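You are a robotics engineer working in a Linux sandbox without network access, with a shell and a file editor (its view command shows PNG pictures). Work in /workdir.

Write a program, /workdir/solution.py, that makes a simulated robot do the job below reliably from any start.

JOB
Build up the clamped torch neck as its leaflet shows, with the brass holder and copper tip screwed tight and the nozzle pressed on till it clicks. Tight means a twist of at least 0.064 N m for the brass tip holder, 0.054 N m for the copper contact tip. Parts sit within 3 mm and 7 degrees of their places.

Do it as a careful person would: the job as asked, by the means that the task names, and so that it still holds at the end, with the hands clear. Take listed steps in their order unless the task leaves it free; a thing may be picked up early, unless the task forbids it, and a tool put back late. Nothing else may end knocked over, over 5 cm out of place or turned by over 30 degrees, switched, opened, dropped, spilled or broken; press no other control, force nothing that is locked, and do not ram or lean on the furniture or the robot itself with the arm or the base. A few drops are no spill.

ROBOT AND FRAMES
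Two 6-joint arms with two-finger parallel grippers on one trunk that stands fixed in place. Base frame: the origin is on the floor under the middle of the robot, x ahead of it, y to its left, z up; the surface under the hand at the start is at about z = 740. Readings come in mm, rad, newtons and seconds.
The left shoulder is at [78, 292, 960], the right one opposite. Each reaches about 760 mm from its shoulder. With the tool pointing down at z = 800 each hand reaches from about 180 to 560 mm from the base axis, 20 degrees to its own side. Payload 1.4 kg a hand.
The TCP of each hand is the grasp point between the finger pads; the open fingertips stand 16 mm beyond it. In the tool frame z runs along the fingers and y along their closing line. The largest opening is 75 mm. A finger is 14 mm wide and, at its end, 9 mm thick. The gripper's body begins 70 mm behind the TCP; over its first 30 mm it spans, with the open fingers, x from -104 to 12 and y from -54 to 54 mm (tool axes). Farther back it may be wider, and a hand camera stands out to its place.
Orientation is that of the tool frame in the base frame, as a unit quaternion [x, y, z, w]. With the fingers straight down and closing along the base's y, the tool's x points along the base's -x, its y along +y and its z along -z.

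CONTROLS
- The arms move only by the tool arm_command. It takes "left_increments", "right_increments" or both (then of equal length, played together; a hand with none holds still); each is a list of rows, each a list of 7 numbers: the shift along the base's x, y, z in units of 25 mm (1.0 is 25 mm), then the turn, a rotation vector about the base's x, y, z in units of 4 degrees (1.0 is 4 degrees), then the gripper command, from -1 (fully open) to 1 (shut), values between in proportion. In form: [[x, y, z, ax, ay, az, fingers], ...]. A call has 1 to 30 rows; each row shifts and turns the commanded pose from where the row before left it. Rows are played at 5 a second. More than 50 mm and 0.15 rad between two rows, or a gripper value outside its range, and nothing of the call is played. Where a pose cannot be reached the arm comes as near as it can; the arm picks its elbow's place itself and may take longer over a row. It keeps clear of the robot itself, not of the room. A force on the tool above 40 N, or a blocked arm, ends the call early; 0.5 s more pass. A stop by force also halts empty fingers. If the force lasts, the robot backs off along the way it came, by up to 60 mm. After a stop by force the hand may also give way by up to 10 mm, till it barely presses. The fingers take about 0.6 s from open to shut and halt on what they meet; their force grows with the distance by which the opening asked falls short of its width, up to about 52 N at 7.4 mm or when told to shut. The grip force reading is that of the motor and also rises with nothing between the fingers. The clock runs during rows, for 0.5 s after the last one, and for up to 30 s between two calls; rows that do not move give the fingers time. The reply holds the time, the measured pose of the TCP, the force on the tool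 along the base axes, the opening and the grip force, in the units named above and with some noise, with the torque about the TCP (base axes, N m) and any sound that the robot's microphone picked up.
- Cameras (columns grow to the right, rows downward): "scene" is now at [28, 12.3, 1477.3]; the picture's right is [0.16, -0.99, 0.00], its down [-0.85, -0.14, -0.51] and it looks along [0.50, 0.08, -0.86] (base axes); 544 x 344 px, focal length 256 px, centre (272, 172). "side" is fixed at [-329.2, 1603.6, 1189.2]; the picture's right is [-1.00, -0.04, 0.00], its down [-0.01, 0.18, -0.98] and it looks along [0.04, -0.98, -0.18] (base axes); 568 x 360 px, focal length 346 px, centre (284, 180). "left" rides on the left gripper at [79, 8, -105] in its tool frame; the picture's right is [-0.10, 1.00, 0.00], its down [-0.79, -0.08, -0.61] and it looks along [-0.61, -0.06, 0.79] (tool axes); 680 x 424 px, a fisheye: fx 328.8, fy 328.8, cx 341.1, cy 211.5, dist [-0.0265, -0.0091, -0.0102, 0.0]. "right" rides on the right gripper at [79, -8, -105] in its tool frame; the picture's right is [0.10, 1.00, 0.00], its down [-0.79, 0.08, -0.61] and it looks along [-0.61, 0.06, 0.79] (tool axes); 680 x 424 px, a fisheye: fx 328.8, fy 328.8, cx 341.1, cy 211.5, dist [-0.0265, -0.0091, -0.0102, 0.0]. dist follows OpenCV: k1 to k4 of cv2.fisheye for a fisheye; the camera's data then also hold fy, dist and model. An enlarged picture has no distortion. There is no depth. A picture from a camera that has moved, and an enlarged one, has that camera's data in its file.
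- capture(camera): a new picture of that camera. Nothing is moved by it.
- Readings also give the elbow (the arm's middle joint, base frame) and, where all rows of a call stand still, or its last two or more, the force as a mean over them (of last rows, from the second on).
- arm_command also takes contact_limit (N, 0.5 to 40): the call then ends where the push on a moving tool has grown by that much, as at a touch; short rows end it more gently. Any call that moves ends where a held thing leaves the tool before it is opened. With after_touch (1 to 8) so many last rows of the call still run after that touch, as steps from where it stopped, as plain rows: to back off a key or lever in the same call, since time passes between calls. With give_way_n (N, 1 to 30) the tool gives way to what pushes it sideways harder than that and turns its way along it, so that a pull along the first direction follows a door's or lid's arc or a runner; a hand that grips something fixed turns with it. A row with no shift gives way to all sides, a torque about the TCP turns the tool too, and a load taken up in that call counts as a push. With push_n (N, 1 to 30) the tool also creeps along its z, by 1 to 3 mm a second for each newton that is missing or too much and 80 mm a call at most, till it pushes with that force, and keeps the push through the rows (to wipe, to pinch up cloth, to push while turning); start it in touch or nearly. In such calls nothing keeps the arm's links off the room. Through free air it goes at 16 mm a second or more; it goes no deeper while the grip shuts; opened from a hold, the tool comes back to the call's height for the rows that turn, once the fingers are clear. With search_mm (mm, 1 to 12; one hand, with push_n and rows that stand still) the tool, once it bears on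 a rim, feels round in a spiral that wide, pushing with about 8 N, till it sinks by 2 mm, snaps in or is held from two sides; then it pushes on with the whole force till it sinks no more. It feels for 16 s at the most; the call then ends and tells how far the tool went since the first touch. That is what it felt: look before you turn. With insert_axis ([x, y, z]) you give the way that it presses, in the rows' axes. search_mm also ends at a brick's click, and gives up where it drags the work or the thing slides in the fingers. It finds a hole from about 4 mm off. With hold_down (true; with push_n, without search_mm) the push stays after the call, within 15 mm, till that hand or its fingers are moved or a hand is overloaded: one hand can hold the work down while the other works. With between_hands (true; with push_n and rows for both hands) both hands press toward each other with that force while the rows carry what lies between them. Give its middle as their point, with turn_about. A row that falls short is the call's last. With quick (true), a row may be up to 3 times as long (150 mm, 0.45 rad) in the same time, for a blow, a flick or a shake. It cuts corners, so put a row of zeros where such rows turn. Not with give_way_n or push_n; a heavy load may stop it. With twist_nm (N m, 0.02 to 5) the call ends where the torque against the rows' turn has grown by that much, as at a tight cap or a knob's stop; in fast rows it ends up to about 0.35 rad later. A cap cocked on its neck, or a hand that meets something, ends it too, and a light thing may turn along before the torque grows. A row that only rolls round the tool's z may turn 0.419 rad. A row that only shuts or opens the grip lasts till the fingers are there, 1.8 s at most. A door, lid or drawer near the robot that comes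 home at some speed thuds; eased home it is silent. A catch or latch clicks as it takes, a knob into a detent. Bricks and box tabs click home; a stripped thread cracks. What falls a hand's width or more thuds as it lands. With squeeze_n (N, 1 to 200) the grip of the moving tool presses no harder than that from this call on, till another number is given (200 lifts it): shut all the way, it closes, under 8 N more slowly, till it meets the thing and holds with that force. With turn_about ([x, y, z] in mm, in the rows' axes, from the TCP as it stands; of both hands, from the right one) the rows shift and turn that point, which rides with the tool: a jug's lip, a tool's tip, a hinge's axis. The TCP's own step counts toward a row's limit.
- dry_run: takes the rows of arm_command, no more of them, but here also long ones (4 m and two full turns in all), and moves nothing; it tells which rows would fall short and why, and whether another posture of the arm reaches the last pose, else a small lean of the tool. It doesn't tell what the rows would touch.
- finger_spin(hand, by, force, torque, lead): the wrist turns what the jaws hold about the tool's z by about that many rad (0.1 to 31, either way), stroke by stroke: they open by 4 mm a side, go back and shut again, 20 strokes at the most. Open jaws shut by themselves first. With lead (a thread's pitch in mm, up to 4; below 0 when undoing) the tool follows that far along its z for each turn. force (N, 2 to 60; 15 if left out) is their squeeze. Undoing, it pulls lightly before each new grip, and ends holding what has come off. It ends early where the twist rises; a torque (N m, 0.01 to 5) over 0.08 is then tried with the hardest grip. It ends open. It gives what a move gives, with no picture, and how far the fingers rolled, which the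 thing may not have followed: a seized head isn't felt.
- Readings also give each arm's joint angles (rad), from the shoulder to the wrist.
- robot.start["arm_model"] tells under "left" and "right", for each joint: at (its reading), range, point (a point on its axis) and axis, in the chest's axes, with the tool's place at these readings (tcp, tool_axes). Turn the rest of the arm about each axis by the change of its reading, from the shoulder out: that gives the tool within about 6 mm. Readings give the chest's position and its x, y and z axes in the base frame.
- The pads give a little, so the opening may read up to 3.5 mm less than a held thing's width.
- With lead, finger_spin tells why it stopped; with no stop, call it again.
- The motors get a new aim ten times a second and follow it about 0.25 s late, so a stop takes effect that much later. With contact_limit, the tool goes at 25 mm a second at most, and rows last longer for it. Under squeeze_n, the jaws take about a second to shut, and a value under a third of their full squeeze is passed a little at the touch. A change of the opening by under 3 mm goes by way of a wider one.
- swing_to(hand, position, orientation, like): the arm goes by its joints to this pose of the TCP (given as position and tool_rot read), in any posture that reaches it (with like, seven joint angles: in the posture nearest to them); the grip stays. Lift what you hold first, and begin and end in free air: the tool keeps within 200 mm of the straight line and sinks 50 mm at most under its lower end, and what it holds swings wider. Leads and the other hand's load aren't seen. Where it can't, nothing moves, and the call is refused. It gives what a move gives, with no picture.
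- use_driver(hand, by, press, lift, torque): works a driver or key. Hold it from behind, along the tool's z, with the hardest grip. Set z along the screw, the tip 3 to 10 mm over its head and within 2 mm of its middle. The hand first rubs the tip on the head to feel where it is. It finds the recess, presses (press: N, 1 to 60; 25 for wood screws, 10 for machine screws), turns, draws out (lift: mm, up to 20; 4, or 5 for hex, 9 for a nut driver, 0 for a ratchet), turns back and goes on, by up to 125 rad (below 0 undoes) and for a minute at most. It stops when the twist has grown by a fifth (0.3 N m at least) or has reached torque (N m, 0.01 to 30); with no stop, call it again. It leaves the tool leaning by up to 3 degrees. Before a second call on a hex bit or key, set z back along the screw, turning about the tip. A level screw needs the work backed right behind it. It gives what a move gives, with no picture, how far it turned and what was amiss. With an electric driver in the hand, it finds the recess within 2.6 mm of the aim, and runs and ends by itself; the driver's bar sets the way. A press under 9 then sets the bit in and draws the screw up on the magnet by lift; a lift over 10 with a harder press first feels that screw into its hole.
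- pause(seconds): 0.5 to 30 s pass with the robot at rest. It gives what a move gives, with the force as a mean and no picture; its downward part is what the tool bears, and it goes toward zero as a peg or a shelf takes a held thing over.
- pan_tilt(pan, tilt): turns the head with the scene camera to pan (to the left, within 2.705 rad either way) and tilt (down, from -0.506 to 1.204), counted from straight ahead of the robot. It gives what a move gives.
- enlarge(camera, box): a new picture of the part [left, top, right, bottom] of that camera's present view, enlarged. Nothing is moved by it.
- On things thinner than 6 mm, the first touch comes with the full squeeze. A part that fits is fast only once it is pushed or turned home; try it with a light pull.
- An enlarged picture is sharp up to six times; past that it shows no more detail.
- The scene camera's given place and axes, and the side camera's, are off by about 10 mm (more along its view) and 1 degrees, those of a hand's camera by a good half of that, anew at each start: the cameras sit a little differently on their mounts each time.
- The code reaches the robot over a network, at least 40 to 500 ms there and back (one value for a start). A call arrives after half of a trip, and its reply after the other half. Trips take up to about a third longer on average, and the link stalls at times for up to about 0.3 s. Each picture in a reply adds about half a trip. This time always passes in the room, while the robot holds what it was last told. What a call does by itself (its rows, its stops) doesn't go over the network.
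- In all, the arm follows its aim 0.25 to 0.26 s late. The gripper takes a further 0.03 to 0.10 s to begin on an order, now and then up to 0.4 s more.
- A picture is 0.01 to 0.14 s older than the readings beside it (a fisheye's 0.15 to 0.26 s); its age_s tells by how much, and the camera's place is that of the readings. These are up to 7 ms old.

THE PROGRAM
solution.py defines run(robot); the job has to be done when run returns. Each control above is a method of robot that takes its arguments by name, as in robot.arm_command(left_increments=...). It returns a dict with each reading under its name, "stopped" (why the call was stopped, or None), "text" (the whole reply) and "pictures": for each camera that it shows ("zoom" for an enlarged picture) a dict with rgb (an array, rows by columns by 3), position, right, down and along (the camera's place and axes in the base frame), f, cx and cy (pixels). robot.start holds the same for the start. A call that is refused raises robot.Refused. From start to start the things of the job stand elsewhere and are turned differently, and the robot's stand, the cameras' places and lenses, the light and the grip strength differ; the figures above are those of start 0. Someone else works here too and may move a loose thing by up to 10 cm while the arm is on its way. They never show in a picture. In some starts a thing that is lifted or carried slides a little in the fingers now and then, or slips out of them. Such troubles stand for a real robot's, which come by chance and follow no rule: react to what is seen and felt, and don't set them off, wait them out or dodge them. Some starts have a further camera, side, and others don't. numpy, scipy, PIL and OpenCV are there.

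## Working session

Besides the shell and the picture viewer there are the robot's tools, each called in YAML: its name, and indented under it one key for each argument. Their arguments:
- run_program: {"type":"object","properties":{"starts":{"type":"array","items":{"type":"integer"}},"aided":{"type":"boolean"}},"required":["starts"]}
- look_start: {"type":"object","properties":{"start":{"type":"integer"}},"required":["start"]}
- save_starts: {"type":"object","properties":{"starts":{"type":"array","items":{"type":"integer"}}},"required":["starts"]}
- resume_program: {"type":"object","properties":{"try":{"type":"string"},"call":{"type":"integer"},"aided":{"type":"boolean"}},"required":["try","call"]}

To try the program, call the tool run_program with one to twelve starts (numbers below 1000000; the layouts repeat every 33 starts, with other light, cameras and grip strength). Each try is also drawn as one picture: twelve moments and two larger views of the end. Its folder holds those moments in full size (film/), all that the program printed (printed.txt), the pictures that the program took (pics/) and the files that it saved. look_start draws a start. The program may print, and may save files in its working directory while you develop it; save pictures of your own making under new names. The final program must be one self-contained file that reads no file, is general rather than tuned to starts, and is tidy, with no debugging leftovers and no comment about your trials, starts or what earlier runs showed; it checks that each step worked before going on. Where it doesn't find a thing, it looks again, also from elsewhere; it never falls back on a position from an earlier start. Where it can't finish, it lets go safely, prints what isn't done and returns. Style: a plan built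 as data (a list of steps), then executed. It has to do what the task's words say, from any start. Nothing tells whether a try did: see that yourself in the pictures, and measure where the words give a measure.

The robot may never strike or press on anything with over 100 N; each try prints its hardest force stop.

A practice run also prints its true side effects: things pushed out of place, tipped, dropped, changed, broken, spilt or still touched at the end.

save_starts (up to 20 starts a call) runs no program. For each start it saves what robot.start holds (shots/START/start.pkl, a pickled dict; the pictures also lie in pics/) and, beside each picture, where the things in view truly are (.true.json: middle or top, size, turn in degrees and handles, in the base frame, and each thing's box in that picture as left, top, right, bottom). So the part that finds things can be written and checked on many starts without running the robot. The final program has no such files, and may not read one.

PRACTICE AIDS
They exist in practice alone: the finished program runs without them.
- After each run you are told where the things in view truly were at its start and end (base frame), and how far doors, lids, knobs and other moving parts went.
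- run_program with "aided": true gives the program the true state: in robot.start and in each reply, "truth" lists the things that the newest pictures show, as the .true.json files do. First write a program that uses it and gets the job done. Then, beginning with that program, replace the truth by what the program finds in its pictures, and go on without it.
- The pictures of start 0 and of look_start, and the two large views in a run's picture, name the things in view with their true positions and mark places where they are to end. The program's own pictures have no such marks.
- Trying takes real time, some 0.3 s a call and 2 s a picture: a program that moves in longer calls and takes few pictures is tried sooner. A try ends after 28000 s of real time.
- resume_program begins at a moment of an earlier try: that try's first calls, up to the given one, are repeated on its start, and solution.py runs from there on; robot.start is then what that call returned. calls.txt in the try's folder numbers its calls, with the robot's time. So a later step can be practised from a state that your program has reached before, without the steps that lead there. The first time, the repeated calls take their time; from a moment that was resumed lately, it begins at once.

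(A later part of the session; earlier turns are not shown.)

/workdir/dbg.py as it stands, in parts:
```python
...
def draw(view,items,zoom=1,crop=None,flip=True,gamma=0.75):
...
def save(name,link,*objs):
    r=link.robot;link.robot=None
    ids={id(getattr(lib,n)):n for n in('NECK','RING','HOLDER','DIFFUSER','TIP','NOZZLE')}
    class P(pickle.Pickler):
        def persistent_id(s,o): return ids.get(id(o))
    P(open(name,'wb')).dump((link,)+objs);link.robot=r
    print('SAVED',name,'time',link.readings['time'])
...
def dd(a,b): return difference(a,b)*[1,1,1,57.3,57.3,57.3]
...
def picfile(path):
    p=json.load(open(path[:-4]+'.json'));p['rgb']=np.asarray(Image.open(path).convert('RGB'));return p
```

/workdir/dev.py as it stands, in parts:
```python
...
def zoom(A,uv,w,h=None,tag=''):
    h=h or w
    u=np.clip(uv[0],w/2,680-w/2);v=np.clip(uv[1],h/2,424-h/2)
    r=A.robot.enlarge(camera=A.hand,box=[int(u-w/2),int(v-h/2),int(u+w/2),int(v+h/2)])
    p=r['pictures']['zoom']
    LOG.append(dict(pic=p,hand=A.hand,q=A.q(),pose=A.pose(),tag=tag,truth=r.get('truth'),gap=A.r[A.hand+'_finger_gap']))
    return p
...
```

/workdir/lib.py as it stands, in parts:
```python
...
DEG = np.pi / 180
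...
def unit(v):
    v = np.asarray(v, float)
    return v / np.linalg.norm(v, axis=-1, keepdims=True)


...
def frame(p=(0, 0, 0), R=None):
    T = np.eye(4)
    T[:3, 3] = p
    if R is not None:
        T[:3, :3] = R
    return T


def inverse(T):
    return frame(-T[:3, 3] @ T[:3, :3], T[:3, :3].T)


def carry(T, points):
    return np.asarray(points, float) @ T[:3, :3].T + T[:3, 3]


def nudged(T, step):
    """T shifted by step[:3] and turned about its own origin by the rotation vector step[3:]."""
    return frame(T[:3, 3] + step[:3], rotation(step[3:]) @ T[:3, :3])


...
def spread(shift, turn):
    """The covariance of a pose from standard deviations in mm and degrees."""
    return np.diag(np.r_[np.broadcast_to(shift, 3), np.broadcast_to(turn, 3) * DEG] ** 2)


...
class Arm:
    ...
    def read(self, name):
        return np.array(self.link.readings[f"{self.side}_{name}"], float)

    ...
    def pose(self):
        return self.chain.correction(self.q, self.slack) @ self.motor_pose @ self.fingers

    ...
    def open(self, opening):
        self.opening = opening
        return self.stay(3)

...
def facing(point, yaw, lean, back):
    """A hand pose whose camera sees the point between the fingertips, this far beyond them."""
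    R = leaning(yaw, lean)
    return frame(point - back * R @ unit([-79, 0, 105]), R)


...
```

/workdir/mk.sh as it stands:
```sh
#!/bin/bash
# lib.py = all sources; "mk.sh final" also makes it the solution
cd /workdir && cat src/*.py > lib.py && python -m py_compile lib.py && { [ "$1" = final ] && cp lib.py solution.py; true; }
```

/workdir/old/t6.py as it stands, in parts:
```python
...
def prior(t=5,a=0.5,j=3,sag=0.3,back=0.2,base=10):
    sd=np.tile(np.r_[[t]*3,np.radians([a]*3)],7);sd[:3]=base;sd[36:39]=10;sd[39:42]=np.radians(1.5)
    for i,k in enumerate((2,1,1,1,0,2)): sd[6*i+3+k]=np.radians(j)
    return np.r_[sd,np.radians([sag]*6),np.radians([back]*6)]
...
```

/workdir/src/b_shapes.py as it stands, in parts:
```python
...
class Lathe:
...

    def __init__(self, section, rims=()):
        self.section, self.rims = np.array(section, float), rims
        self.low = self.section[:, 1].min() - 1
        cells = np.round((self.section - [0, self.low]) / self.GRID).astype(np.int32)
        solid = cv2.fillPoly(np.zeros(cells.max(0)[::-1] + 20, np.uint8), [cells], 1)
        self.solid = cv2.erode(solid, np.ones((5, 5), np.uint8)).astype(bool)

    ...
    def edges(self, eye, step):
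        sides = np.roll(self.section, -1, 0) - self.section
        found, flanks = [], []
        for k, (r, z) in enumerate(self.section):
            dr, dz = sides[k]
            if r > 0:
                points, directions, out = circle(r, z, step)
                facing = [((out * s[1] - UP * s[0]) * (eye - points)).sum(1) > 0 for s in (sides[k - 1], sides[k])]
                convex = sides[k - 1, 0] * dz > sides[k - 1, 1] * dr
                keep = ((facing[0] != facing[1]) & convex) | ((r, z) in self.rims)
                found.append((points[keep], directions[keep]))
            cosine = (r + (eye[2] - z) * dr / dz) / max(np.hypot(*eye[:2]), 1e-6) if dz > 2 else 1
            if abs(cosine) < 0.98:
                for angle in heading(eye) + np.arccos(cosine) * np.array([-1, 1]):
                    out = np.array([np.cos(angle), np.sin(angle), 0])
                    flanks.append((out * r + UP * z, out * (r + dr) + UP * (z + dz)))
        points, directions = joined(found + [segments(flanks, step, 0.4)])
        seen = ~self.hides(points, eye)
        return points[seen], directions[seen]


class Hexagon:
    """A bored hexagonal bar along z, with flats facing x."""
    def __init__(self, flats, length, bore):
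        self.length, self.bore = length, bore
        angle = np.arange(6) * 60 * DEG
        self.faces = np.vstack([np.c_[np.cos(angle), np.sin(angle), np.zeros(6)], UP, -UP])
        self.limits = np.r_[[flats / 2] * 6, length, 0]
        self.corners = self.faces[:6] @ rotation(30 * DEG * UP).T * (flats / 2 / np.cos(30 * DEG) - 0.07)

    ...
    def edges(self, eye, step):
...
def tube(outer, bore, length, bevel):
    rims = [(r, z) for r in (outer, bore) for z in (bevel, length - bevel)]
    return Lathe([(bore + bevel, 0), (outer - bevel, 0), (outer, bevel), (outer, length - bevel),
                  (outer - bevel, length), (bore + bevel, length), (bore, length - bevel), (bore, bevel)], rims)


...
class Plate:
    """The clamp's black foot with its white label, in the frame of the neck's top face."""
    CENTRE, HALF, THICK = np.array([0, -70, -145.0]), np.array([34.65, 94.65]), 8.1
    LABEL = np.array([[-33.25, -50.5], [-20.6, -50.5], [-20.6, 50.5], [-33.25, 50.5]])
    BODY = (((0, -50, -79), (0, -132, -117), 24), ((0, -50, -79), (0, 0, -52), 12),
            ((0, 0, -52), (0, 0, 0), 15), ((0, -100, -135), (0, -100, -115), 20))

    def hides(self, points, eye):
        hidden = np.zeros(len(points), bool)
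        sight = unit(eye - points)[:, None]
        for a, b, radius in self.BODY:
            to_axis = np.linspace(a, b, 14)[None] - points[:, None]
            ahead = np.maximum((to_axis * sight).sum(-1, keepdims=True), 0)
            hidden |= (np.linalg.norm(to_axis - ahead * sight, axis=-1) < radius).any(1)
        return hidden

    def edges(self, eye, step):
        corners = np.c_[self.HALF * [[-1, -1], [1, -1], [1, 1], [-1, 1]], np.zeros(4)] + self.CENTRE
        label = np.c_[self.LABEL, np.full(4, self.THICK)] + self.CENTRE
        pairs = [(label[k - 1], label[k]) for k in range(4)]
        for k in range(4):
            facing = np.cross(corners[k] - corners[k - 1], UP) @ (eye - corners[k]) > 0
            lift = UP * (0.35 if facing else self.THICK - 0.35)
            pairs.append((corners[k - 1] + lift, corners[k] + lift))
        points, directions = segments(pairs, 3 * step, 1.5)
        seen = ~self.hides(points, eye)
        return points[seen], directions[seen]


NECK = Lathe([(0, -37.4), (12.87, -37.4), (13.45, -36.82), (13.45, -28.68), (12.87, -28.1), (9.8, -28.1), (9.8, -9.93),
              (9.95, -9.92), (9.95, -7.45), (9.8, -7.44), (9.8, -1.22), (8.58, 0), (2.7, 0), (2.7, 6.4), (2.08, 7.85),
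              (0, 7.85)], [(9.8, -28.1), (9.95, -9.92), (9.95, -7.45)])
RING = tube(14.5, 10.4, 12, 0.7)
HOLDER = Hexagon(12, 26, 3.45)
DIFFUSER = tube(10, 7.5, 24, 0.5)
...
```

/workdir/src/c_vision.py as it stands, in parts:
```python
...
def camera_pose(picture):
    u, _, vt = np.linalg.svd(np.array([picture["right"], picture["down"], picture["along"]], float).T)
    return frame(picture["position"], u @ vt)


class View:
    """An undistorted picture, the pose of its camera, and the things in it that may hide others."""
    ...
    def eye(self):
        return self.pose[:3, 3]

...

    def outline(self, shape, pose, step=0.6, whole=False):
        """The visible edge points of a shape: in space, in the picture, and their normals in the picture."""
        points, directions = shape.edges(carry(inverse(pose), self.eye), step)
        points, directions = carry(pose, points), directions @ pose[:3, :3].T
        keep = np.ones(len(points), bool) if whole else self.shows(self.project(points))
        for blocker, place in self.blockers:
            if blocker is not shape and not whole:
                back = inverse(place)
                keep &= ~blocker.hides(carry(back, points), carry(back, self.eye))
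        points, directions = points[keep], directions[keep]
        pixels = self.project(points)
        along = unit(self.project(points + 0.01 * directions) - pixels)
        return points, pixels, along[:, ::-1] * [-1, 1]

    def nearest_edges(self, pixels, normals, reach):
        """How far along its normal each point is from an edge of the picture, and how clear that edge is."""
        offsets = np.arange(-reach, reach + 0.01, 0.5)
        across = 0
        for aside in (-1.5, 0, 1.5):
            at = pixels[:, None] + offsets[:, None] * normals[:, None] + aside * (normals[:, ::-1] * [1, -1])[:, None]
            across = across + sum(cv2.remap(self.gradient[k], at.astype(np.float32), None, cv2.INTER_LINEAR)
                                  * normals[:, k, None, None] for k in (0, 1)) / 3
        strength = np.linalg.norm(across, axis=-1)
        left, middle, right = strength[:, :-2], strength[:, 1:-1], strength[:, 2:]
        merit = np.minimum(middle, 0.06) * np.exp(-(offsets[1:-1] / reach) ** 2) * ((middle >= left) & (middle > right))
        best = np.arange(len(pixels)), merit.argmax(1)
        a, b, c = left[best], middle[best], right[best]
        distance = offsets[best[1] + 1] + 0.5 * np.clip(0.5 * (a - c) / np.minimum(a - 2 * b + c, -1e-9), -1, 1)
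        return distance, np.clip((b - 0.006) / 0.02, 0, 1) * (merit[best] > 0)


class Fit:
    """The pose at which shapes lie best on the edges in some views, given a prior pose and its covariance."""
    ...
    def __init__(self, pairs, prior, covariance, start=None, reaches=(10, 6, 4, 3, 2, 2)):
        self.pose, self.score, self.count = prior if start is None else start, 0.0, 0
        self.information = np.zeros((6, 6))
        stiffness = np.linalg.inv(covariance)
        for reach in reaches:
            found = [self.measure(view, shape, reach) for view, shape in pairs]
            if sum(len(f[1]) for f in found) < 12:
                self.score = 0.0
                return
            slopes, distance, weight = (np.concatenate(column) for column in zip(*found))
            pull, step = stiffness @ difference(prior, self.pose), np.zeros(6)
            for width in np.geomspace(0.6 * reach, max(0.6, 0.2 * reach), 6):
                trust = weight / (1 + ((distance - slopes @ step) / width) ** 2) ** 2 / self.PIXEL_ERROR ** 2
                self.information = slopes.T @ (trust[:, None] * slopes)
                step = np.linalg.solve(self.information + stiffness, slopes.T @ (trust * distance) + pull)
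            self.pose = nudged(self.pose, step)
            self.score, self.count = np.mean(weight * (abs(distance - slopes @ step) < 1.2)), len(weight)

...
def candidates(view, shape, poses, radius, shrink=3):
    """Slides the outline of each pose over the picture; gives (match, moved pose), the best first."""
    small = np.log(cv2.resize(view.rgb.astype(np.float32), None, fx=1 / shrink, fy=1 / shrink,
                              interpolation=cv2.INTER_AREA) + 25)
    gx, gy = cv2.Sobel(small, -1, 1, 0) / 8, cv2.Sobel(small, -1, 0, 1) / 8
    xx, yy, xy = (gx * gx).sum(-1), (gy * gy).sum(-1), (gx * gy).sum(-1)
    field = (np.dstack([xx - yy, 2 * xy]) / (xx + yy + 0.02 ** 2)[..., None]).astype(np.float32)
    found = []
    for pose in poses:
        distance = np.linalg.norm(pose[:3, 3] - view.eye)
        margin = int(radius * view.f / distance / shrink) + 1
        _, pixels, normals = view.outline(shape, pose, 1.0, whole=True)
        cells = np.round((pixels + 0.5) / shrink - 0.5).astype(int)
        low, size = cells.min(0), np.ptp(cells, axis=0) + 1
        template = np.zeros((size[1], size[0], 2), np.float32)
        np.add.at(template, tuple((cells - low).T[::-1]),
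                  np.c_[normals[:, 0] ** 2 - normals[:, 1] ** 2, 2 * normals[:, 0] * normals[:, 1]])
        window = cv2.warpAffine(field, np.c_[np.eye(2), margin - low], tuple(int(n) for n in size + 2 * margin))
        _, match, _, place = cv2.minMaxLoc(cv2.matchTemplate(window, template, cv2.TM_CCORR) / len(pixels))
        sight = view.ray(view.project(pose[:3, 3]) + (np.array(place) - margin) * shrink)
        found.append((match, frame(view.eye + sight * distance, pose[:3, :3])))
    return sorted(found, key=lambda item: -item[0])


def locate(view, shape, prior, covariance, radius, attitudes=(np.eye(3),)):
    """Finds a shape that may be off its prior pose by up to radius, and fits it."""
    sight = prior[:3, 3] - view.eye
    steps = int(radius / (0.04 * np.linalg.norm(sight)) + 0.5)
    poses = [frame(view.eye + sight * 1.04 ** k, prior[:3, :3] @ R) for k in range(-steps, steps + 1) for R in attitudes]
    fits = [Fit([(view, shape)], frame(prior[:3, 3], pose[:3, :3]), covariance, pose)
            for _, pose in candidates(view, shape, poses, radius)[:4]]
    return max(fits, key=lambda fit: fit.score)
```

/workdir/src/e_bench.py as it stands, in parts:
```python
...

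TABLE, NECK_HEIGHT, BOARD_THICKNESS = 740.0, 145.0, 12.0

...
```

```bash
cd /workdir && python - <<'EOF'
s=open('src/c_vision.py').read()
s=s.replace('''    def outline(self, shape, pose, step=0.6, whole=False):''','''    def outline(self, shape, pose, step=0.6, whole=False, hidden=False):''')
s=s.replace("if blocker is not shape and not whole:","if blocker is not shape and not hidden:")
s=s.replace('''        _, pixels, normals = view.outline(shape, pose, 1.0, whole=True)
''','''        _, pixels, normals = view.outline(shape, pose, 1.0, whole=True, hidden=radius > 10)
        if len(pixels) < 12:
            continue
''')
a=s.index('def locate(')
s=s[:a]+'''def locate(view, shape, prior, covariance, radius, attitudes=(np.eye(3),)):
    """Finds a shape that may be off its prior pose by up to radius, and fits it."""
    sight = prior[:3, 3] - view.eye
    steps = int(radius / (0.025 * np.linalg.norm(sight)) + 0.8)
    poses = [frame(view.eye + sight * 1.025 ** k, prior[:3, :3] @ R) for k in range(-steps, steps + 1) for R in attitudes]
    starts = [pose for _, pose in candidates(view, shape, poses, radius)[:4]] or [prior]
    fits = [Fit([(view, shape)], frame(prior[:3, 3], pose[:3, :3]), covariance, pose) for pose in starts]
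    for _ in range(2):
        best = max(fits, key=lambda fit: fit.score)
        sight = best.pose[:3, 3] - view.eye
        shakes = [np.r_[sight * 0.015, 0, 0, 0], np.r_[0, 0, 0, 3 * DEG * unit(np.cross(sight, best.pose[:3, 2]))]]
        fits += [Fit([(view, shape)], best.prior, covariance, view.centred(shape, nudged(best.pose, way * shake), best.pose),
                     (5, 3, 2, 2)) for shake in shakes for way in (1, -1)]
        if max(fit.score for fit in fits) < best.score + 0.03:
            break
    return max(fits, key=lambda fit: fit.score)
'''
s=s.replace('''        self.pose, self.score, self.count = prior if start is None else start, 0.0, 0
''','''        self.prior, self.pose, self.score, self.count = prior, prior if start is None else start, 0.0, 0
''')
s=s.replace('''    def nearest_edges(self''','''    def centred(self, shape, pose, like):
        """The pose, moved sideways so that the shape's middle stays in the picture where it is at the pose like."""
        middle = shape.edges(carry(inverse(like), self.eye), 2.0)[0].mean(0)
        now, sight = carry(pose, middle) - self.eye, unit(carry(like, middle) - self.eye)
        return frame(sight * (now @ sight) - now) @ pose

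    def nearest_edges(self''')
open('src/c_vision.py','w').write(s)
s=open('src/b_shapes.py').read()
s=s.replace("np.array([0, -70, -145.0]), np.array([34.65, 94.65]), 8.1","np.array([0, -70, -143.8]), np.array([34.55, 94.6]), 7.4")
s=s.replace("[[-33.25, -50.5], [-20.6, -50.5], [-20.6, 50.5], [-33.25, 50.5]]","[[-33, -51], [-20.25, -51], [-20.25, 51], [-33, 51]]")
s=s.replace('''    rims = [(r, z) for r in (outer, bore) for z in (bevel, length - bevel)]
''','''    rims = [(r, z) for r in (outer, bore) for z in (bevel, length - bevel)]
''')
s=s.replace("tube(14.5, 10.4, 12, 0.7)","tube(14.6, 10.43, 11.9, 0.56)").replace("Hexagon(12, 26, 3.45)","Hexagon(12, 26, 3.38)")
s=s.replace('''                keep = ((facing[0] != facing[1]) & convex) | ((r, z) in self.rims)
''','''                keep = ((facing[0] != facing[1]) & convex) | ((r, z) in self.rims)
                if (r, z) in self.bevels:
                    keep |= (eye[2] - z) * (z - self.section[:, 1].mean()) > 0
''')
s=s.replace("def __init__(self, section, rims=()):\n        self.section, self.rims = np.array(section, float), rims","def __init__(self, section, rims=(), bevels=()):\n        self.section, self.rims, self.bevels = np.array(section, float), rims, bevels")
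s=s.replace("(bore, bevel)], rims)","(bore, bevel)], bevels=rims)")
open('src/b_shapes.py','w').write(s)
s=open('src/e_bench.py').read()
s=s.replace("740.0, 145.0, 12.0","740.0, 143.5, 12.0")
open('src/e_bench.py','w').write(s)
EOF
./mk.sh; cat > t2.py <<'EOF'
from dbg import *
import time
f=sorted(glob.glob('runs/011_start0/pics/*zoom.png'))[-1];p=picfile(f);v=View(p,camera_pose(p))
N=frame([558,-25,863.]);a=locate(v,NECK,N,spread(10,4),15)
v.blockers=[(RING,a.pose@frame([0,0,-28]))]
a=locate(v,NECK,a.pose,spread(10,4),9);v.blockers=[(NECK,a.pose)]
b=locate(v,RING,a.pose@frame([0,0,-28]),spread(5,.3),6)
print(a.score,b.score,(inverse(a.pose)@b.pose)[:3,3],carry(inverse(a.pose),v.eye))
rng=np.random.default_rng(0)
for bl,S,T in (([(RING,b.pose)],NECK,a.pose),([(NECK,a.pose)],RING,b.pose)):
    v.blockers=bl
    for i in range(5):
        t=time.time();f=locate(v,S,nudged(T,rng.normal(size=6)*[2,2,2,.03,.03,0]),spread(4,3),6);print(dd(f.pose,T),round(f.score,2),round(time.time()-t,2))
v.blockers=[(NECK,a.pose),(RING,b.pose)]
Image.fromarray(draw(v,[(NECK,a.pose),(RING,b.pose)],2,(800,1300))).resize((500,812),Image.LANCZOS).save('v/a.png')
EOF
python t2.py
```

```text
0.5591844673525473 0.463829639475562 [  0.41   0.38 -27.9 ] [-100.73  -67.17   90.74]
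[-0.11 -0.08  0.12  0.02 -0.06  0.01] 0.54 0.67
[-0.    0.27 -0.16 -1.42  0.13  0.02] 0.54 0.63
[-0.34  0.05  0.19 -1.24 -0.09  0.  ] 0.54 0.59
[-0.01 -0.   -0.    0.02 -0.04 -0.04] 0.56 0.58
[-0.08  0.22 -0.08 -1.36  0.04  0.01] 0.55 0.61
[-0.45 -0.37  0.19 -3.9   4.66 -0.02] 0.94 0.61
[-0.43 -0.35  0.19 -3.87  4.62 -0.05] 0.92 0.6
[-0.44 -0.36  0.17 -3.91  4.68  0.01] 0.94 0.62
[-0.42 -0.35  0.17 -3.91  4.64 -0.08] 0.92 0.45
[-0.44 -0.36  0.19 -3.88  4.62 -0.07] 0.92 0.48
```

View /workdir/v/a.png

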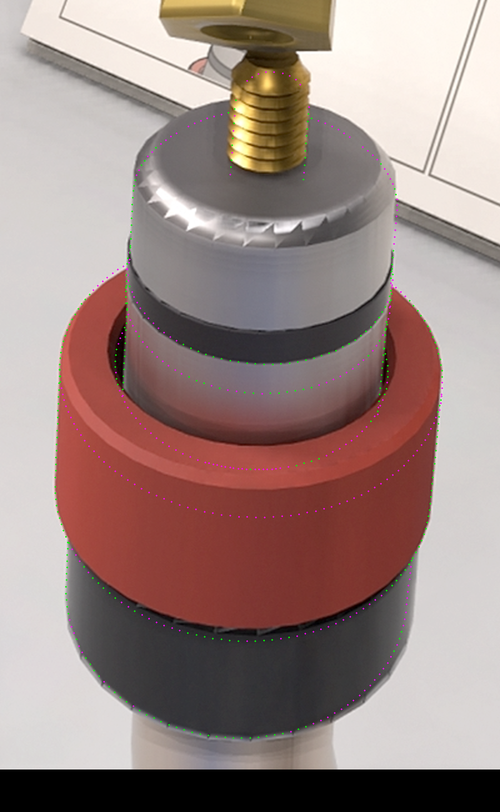

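```bash
cd /workdir; ls; wc -l src/*.py *.py
```

```text
__pycache__
cal.py
dbg.py
dev.py
exp.py
kin.py
last.sh
lib.py
mk.sh
mont.py
neckfits.pkl
old
pics
poses.pkl
runs
shapefit.py
shots
solution.py
src
start0
t1.py
t2.py
t3.py
t4.py
v
vis.py
    83 src/a_geometry.py
   165 src/b_shapes.py
   144 src/c_vision.py
    82 src/d_kinematics.py
   103 src/e_bench.py
   233 src/f_arm.py
    57 src/g_calibrate.py
    18 cal.py
    55 dbg.py
    52 dev.py
    51 exp.py
    39 kin.py
   867 lib.py
    15 mont.py
    21 shapefit.py
    16 solution.py
    10 t1.py
    15 t2.py
    11 t3.py
    20 t4.py
   160 vis.py
  2217 total
```

```bash
cd /workdir; cat src/a_geometry.py src/b_shapes.py
```

```text
import cv2
import numpy as np

UP = np.array([0.0, 0.0, 1.0])
DEG = np.pi / 180


# ---------------------------------------------------------------- geometry (mm, rad; poses are 4 x 4)

def unit(v):
    v = np.asarray(v, float)
    return v / np.linalg.norm(v, axis=-1, keepdims=True)


def rotation(vector):
    return cv2.Rodrigues(np.asarray(vector, float))[0]


def rotvec(R):
    half = np.array([R[2, 1] - R[1, 2], R[0, 2] - R[2, 0], R[1, 0] - R[0, 1]]) / 2
    if np.trace(R) > 2.99:
        return half * (1 + half @ half / 6)
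    return cv2.Rodrigues(np.ascontiguousarray(R))[0].ravel()


def swing(a, b):
    """The shortest rotation that takes direction a to direction b."""
    axis = np.cross(a, b)
    if np.linalg.norm(axis) < 1e-9:
        return np.eye(3) if np.dot(a, b) > 0 else rotation(np.pi * unit(np.cross(a, [1, 2, 3])))
    return rotation(unit(axis) * np.arctan2(np.linalg.norm(axis), np.dot(a, b)))


def frame(p=(0, 0, 0), R=None):
    T = np.eye(4)
    T[:3, 3] = p
    if R is not None:
        T[:3, :3] = R
    return T


def inverse(T):
    return frame(-T[:3, 3] @ T[:3, :3], T[:3, :3].T)


def carry(T, points):
    return np.asarray(points, float) @ T[:3, :3].T + T[:3, 3]


def nudged(T, step):
    """T shifted by step[:3] and turned about its own origin by the rotation vector step[3:]."""
    return frame(T[:3, 3] + step[:3], rotation(step[3:]) @ T[:3, :3])


def difference(T, start):
    """The step that nudges start into T."""
    return np.r_[T[:3, 3] - start[:3, 3], rotvec(T[:3, :3] @ start[:3, :3].T)]


def turned(T, angle, centre, axis=UP):
    R = rotation(np.asarray(axis) * angle)
    return frame(centre - R @ centre, R) @ T


def raised(T, height):
    return frame(height * UP) @ T


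def spread(shift, turn):
    """The covariance of a pose from standard deviations in mm and degrees."""
    return np.diag(np.r_[np.broadcast_to(shift, 3), np.broadcast_to(turn, 3) * DEG] ** 2)


def tilt_of(T):
    return np.arccos(np.clip(T[2, 2], -1, 1))


def heading(v):
    return np.arctan2(v[1], v[0])


def wrapped(angle, period=2 * np.pi):
    return (angle + period / 2) % period - period / 2


# ---------------------------------------------------------------- shapes, with the edges a camera sees of them

def segments(pairs, step, trim=0.7):
    """Points along straight edges, and the edges' directions."""
    points, directions = [np.zeros((0, 3))], [np.zeros((0, 3))]
    for a, b in pairs:
        a, b = np.asarray(a, float), np.asarray(b, float)
        length = np.linalg.norm(b - a)
        count = max(2, int(length / step))
        points.append(a + np.linspace(trim, length - trim, count)[:, None] * (b - a) / length)
        directions.append(np.tile((b - a) / length, (count, 1)))
    return np.vstack(points), np.vstack(directions)


def circle(r, z, step):
    count = max(16, int(2 * np.pi * r / step))
    angle = np.arange(count) * 2 * np.pi / count
    out = np.c_[np.cos(angle), np.sin(angle), np.zeros(count)]
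    return out * r + z * UP, np.cross(UP, out), out


def joined(edge_sets):
    return tuple(np.vstack(column) for column in zip(*edge_sets))


def behind_convex(points, eye, normals, limits):
    """Which points are hidden by the convex solid normals . x <= limits."""
    room, rate = limits - points @ normals.T, (eye - points) @ normals.T
    at = room / np.where(abs(rate) < 1e-9, 1e-9, rate)
    enter = np.where(rate < 0, at, 0).max(1)
    return np.maximum(enter, 0) < np.where(rate >= 0, at, 1).min(1)


class Lathe:
    """A turned solid: the (r, z) corners of its section, anticlockwise, and the rims that show as lines."""
    GRID = 0.05

    def __init__(self, section, rims=(), bevels=()):
        self.section, self.rims, self.bevels = np.array(section, float), rims, bevels
        self.low = self.section[:, 1].min() - 1
        cells = np.round((self.section - [0, self.low]) / self.GRID).astype(np.int32)
        solid = cv2.fillPoly(np.zeros(cells.max(0)[::-1] + 20, np.uint8), [cells], 1)
        self.solid = cv2.erode(solid, np.ones((5, 5), np.uint8)).astype(bool)

    def hides(self, points, eye):
        along = points[:, None] + np.geomspace(0.3, 90, 48)[:, None] * unit(eye - points)[:, None]
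        row = np.clip((along[..., 2] - self.low) / self.GRID, 0, self.solid.shape[0] - 1).astype(int)
        column = np.minimum(np.hypot(along[..., 0], along[..., 1]) / self.GRID, self.solid.shape[1] - 1)
        return self.solid[row, column.astype(int)].any(1)

    def edges(self, eye, step):
        sides = np.roll(self.section, -1, 0) - self.section
        found, flanks = [], []
        for k, (r, z) in enumerate(self.section):
            dr, dz = sides[k]
            if r > 0:
                points, directions, out = circle(r, z, step)
                facing = [((out * s[1] - UP * s[0]) * (eye - points)).sum(1) > 0 for s in (sides[k - 1], sides[k])]
                convex = sides[k - 1, 0] * dz > sides[k - 1, 1] * dr
                keep = ((facing[0] != facing[1]) & convex) | ((r, z) in self.rims)
                if (r, z) in self.bevels:
                    keep |= (eye[2] - z) * (z - self.section[:, 1].mean()) > 0
                found.append((points[keep], directions[keep]))
            cosine = (r + (eye[2] - z) * dr / dz) / max(np.hypot(*eye[:2]), 1e-6) if dz > 2 else 1
            if abs(cosine) < 0.98:
                for angle in heading(eye) + np.arccos(cosine) * np.array([-1, 1]):
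                    out = np.array([np.cos(angle), np.sin(angle), 0])
                    flanks.append((out * r + UP * z, out * (r + dr) + UP * (z + dz)))
        points, directions = joined(found + [segments(flanks, step, 0.4)])
        seen = ~self.hides(points, eye)
        return points[seen], directions[seen]


class Hexagon:
    """A bored hexagonal bar along z, with flats facing x."""

    def __init__(self, flats, length, bore):
        self.length, self.bore = length, bore
        angle = np.arange(6) * 60 * DEG
        self.faces = np.vstack([np.c_[np.cos(angle), np.sin(angle), np.zeros(6)], UP, -UP])
        self.limits = np.r_[[flats / 2] * 6, length, 0]
        self.corners = self.faces[:6] @ rotation(30 * DEG * UP).T * (flats / 2 / np.cos(30 * DEG) - 0.07)

    def hides(self, points, eye):
        return behind_convex(points, eye, self.faces, self.limits - 0.1)

    def edges(self, eye, step):
        facing = self.faces @ eye > self.limits
        low, high = self.corners + 0.1 * UP, self.corners + (self.length - 0.1) * UP
        pairs = [(low[k], high[k]) for k in range(6) if facing[k] or facing[(k + 1) % 6]]
        pairs += [(high[k - 1], high[k]) for k in range(6) if facing[k] or facing[6]]
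        pairs += [(low[k - 1], low[k]) for k in range(6) if facing[k] or facing[7]]
        holes = [circle(self.bore, z, step)[:2] for z, end in ((self.length - 0.1, 6), (0.1, 7)) if facing[end]]
        return joined([segments(pairs, step)] + holes)


def tube(outer, bore, length, bevel):
    rims = [(r, z) for r in (outer, bore) for z in (bevel, length - bevel)]
    return Lathe([(bore + bevel, 0), (outer - bevel, 0), (outer, bevel), (outer, length - bevel),
                  (outer - bevel, length), (bore + bevel, length), (bore, length - bevel), (bore, bevel)], bevels=rims)


class Fingers:
    """The two fingertips in the tool frame, at a given opening."""
    OUTER = (((7, 2.97, 15), (7, 7.82, -12)), ((7, 8.9, -14), (7, 16.36, -32)), ((6.5, 0.3, 16), (6.5, 2.3, 16)))
    INNER = (((6, 0, 16), (-4, 0, 16)), ((-6, -0.11, 14.5), (-30, 0.94, -9)))
    FACES = np.array([[0, -1, 0], [1, 0, 0], [0, 0, 1], [-0.7, 0, 0.71], [0, 0.96, 0.27], [0, 0, -1]])
    LIMITS = np.array([0.3, 7.8, 16.8, 15.4, 7.8, 70])

    def __init__(self, gap):
        self.half = np.array([0, gap / 2, 0])

    def hides(self, points, eye):
        return np.any([behind_convex(points * side - self.half, eye * side - self.half, self.FACES, self.LIMITS)
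                       for side in ([1, 1, 1], [1, -1, 1])], 0)

    def edges(self, eye, step):
        pairs = []
        for side in (1, -1):
            lines = self.OUTER + (self.INNER if side * eye[1] < self.half[1] - 3 else ())
            pairs += [(np.array(line) + self.half) * [1, side, 1] for line in lines]
        return segments(pairs, step, 0.4)


class Plate:
    """The clamp's black foot with its white label, in the frame of the neck's top face."""
    CENTRE, HALF, THICK = np.array([0, -70, -143.8]), np.array([34.55, 94.6]), 7.4
    LABEL = np.array([[-33, -51], [-20.25, -51], [-20.25, 51], [-33, 51]])
    BODY = (((0, -50, -79), (0, -132, -117), 24), ((0, -50, -79), (0, 0, -52), 12),
            ((0, 0, -52), (0, 0, 0), 15), ((0, -100, -135), (0, -100, -115), 20))

    def hides(self, points, eye):
        hidden = np.zeros(len(points), bool)
        sight = unit(eye - points)[:, None]
        for a, b, radius in self.BODY:
            to_axis = np.linspace(a, b, 14)[None] - points[:, None]
            ahead = np.maximum((to_axis * sight).sum(-1, keepdims=True), 0)
            hidden |= (np.linalg.norm(to_axis - ahead * sight, axis=-1) < radius).any(1)
        return hidden

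    def edges(self, eye, step):
        corners = np.c_[self.HALF * [[-1, -1], [1, -1], [1, 1], [-1, 1]], np.zeros(4)] + self.CENTRE
        label = np.c_[self.LABEL, np.full(4, self.THICK)] + self.CENTRE
        pairs = [(label[k - 1], label[k]) for k in range(4)]
        for k in range(4):
            facing = np.cross(corners[k] - corners[k - 1], UP) @ (eye - corners[k]) > 0
            lift = UP * (0.35 if facing else self.THICK - 0.35)
            pairs.append((corners[k - 1] + lift, corners[k] + lift))
        points, directions = segments(pairs, 3 * step, 1.5)
        seen = ~self.hides(points, eye)
        return points[seen], directions[seen]


NECK = Lathe([(0, -37.4), (12.87, -37.4), (13.45, -36.82), (13.45, -28.68), (12.87, -28.1), (9.8, -28.1), (9.8, -9.93),
              (9.95, -9.92), (9.95, -7.45), (9.8, -7.44), (9.8, -1.22), (8.58, 0), (2.7, 0), (2.7, 6.4), (2.08, 7.85),
              (0, 7.85)], [(9.8, -28.1), (9.95, -9.92), (9.95, -7.45)])
RING = tube(14.6, 10.43, 11.9, 0.56)
HOLDER = Hexagon(12, 26, 3.38)
DIFFUSER = tube(10, 7.5, 24, 0.5)
TIP = Lathe([(0, 0), (2, 0), (2.9, 1.5), (2.9, 7.8), (4.7, 7.8), (5, 8.1), (5, 27), (3.05, 34), (0, 34)],
            [(5, 8.1), (3.05, 34)])
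NOZZLE = Lathe([(10.6, 0), (12.8, 0), (13.5, 0.7), (13.5, 5.4), (13.6, 5.5), (13.6, 15.5), (13.5, 15.6), (13.5, 54),
                (10.2, 76), (7.9, 76), (10.6, 54)], [(13.6, 5.5), (13.6, 15.5), (10.2, 76), (7.9, 76)])
```

```bash
cd /workdir; cat src/c_vision.py
```

```text
# ---------------------------------------------------------------- fitting shapes to pictures

def camera_pose(picture):
    u, _, vt = np.linalg.svd(np.array([picture["right"], picture["down"], picture["along"]], float).T)
    return frame(picture["position"], u @ vt)


class View:
    """An undistorted picture, the pose of its camera, and the things in it that may hide others."""

    def __init__(self, picture, pose, blockers=()):
        self.rgb, self.pose, self.blockers = np.asarray(picture["rgb"]), pose, list(blockers)
        self.f, self.centre = picture["f"], np.array([picture["cx"], picture["cy"]]) - 0.5
        smooth = cv2.GaussianBlur(self.rgb.astype(np.float32), (0, 0), 1.0)
        level = cv2.GaussianBlur(smooth.mean(-1), (0, 0), 3)[..., None] + 25
        self.gradient = [cv2.Sobel(smooth, -1, 1 - k, k) / (8 * level) for k in (0, 1)]

    @property
    def eye(self):
        return self.pose[:3, 3]

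    def project(self, points):
        local = (points - self.eye) @ self.pose[:3, :3]
        return self.centre + self.f * local[..., :2] / local[..., 2:]

    def ray(self, pixels):
        flat = (np.asarray(pixels, float) - self.centre) / self.f
        return unit(np.concatenate([flat, np.ones(flat.shape[:-1] + (1,))], -1) @ self.pose[:3, :3].T)

    def shows(self, pixels, border=4):
        return ((pixels > border) & (pixels < np.array(self.rgb.shape[1::-1]) - border)).all(-1)

    def outline(self, shape, pose, step=0.6, whole=False, hidden=False):
        """The visible edge points of a shape: in space, in the picture, and their normals in the picture."""
        points, directions = shape.edges(carry(inverse(pose), self.eye), step)
        points, directions = carry(pose, points), directions @ pose[:3, :3].T
        keep = np.ones(len(points), bool) if whole else self.shows(self.project(points))
        for blocker, place in self.blockers:
            if blocker is not shape and not hidden:
                back = inverse(place)
                keep &= ~blocker.hides(carry(back, points), carry(back, self.eye))
        points, directions = points[keep], directions[keep]
        pixels = self.project(points)
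        along = unit(self.project(points + 0.01 * directions) - pixels)
        return points, pixels, along[:, ::-1] * [-1, 1]

    def centred(self, shape, pose, like):
        """The pose, moved sideways so that the shape's middle stays in the picture where it is at the pose like."""
        middle = shape.edges(carry(inverse(like), self.eye), 2.0)[0].mean(0)
        now, sight = carry(pose, middle) - self.eye, unit(carry(like, middle) - self.eye)
        return frame(sight * (now @ sight) - now) @ pose

    def nearest_edges(self, pixels, normals, reach):
        """How far along its normal each point is from an edge of the picture, and how clear that edge is."""
        offsets = np.arange(-reach, reach + 0.01, 0.5)
        across = 0
        for aside in (-1.5, 0, 1.5):
            at = pixels[:, None] + offsets[:, None] * normals[:, None] + aside * (normals[:, ::-1] * [1, -1])[:, None]
            across = across + sum(cv2.remap(self.gradient[k], at.astype(np.float32), None, cv2.INTER_LINEAR)
                                  * normals[:, k, None, None] for k in (0, 1)) / 3
        strength = np.linalg.norm(across, axis=-1)
        left, middle, right = strength[:, :-2], strength[:, 1:-1], strength[:, 2:]
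        merit = np.minimum(middle, 0.06) * np.exp(-(offsets[1:-1] / reach) ** 2) * ((middle >= left) & (middle > right))
        best = np.arange(len(pixels)), merit.argmax(1)
        a, b, c = left[best], middle[best], right[best]
        distance = offsets[best[1] + 1] + 0.5 * np.clip(0.5 * (a - c) / np.minimum(a - 2 * b + c, -1e-9), -1, 1)
        return distance, np.clip((b - 0.006) / 0.02, 0, 1) * (merit[best] > 0)


class Fit:
    """The pose at which shapes lie best on the edges in some views, given a prior pose and its covariance."""
    PIXEL_ERROR = 2.5

    def __init__(self, pairs, prior, covariance, start=None, reaches=(10, 6, 4, 3, 2, 2)):
        self.prior, self.pose, self.score, self.count = prior, prior if start is None else start, 0.0, 0
        self.information = np.zeros((6, 6))
        stiffness = np.linalg.inv(covariance)
        for reach in reaches:
            found = [self.measure(view, shape, reach) for view, shape in pairs]
            if sum(len(f[1]) for f in found) < 12:
                self.score = 0.0
                return
            slopes, distance, weight = (np.concatenate(column) for column in zip(*found))
            pull, step = stiffness @ difference(prior, self.pose), np.zeros(6)
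            for width in np.geomspace(0.6 * reach, max(0.6, 0.2 * reach), 6):
                trust = weight / (1 + ((distance - slopes @ step) / width) ** 2) ** 2 / self.PIXEL_ERROR ** 2
                self.information = slopes.T @ (trust[:, None] * slopes)
                step = np.linalg.solve(self.information + stiffness, slopes.T @ (trust * distance) + pull)
            self.pose = nudged(self.pose, step)
            self.score, self.count = np.mean(weight * (abs(distance - slopes @ step) < 1.2)), len(weight)

    def measure(self, view, shape, reach):
        points, pixels, normals = view.outline(shape, self.pose)
        if not len(points):
            return np.zeros((0, 6)), np.zeros(0), np.zeros(0)
        motions = list(np.eye(3)) + [np.cross(axis, points - self.pose[:3, 3]) for axis in np.eye(3)]
        slopes = [((view.project(points + 1e-4 * m) - pixels) * normals).sum(1) * 1e4 for m in motions]
        return (np.array(slopes).T, *view.nearest_edges(pixels, normals, reach))


def candidates(view, shape, poses, radius, shrink=3):
    """Slides the outline of each pose over the picture; gives (match, moved pose), the best first."""
    small = np.log(cv2.resize(view.rgb.astype(np.float32), None, fx=1 / shrink, fy=1 / shrink,
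                              interpolation=cv2.INTER_AREA) + 25)
    gx, gy = cv2.Sobel(small, -1, 1, 0) / 8, cv2.Sobel(small, -1, 0, 1) / 8
    xx, yy, xy = (gx * gx).sum(-1), (gy * gy).sum(-1), (gx * gy).sum(-1)
    field = (np.dstack([xx - yy, 2 * xy]) / (xx + yy + 0.02 ** 2)[..., None]).astype(np.float32)
    found = []
    for pose in poses:
        distance = np.linalg.norm(pose[:3, 3] - view.eye)
        margin = int(radius * view.f / distance / shrink) + 1
        _, pixels, normals = view.outline(shape, pose, 1.0, whole=True, hidden=radius > 10)
        if len(pixels) < 12:
            continue
        cells = np.round((pixels + 0.5) / shrink - 0.5).astype(int)
        low, size = cells.min(0), np.ptp(cells, axis=0) + 1
        template = np.zeros((size[1], size[0], 2), np.float32)
        np.add.at(template, tuple((cells - low).T[::-1]),
                  np.c_[normals[:, 0] ** 2 - normals[:, 1] ** 2, 2 * normals[:, 0] * normals[:, 1]])
        window = cv2.warpAffine(field, np.c_[np.eye(2), margin - low], tuple(int(n) for n in size + 2 * margin))
        _, match, _, place = cv2.minMaxLoc(cv2.matchTemplate(window, template, cv2.TM_CCORR) / len(pixels))
        sight = view.ray(view.project(pose[:3, 3]) + (np.array(place) - margin) * shrink)
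        found.append((match, frame(view.eye + sight * distance, pose[:3, :3])))
    return sorted(found, key=lambda item: -item[0])


def locate(view, shape, prior, covariance, radius, attitudes=(np.eye(3),)):
    """Finds a shape that may be off its prior pose by up to radius, and fits it."""
    sight = prior[:3, 3] - view.eye
    steps = int(radius / (0.025 * np.linalg.norm(sight)) + 0.8)
    poses = [frame(view.eye + sight * 1.025 ** k, prior[:3, :3] @ R) for k in range(-steps, steps + 1) for R in attitudes]
    starts = [pose for _, pose in candidates(view, shape, poses, radius)[:4]] or [prior]
    fits = [Fit([(view, shape)], frame(prior[:3, 3], pose[:3, :3]), covariance, pose) for pose in starts]
    for _ in range(2):
        best = max(fits, key=lambda fit: fit.score)
        sight = best.pose[:3, 3] - view.eye
        shakes = [np.r_[sight * 0.015, 0, 0, 0], np.r_[0, 0, 0, 3 * DEG * unit(np.cross(sight, best.pose[:3, 2]))]]
        fits += [Fit([(view, shape)], best.prior, covariance, view.centred(shape, nudged(best.pose, way * shake), best.pose),
                     (5, 3, 2, 2)) for shake in shakes for way in (1, -1)]
        if max(fit.score for fit in fits) < best.score + 0.03:
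            break
    return max(fits, key=lambda fit: fit.score)
```

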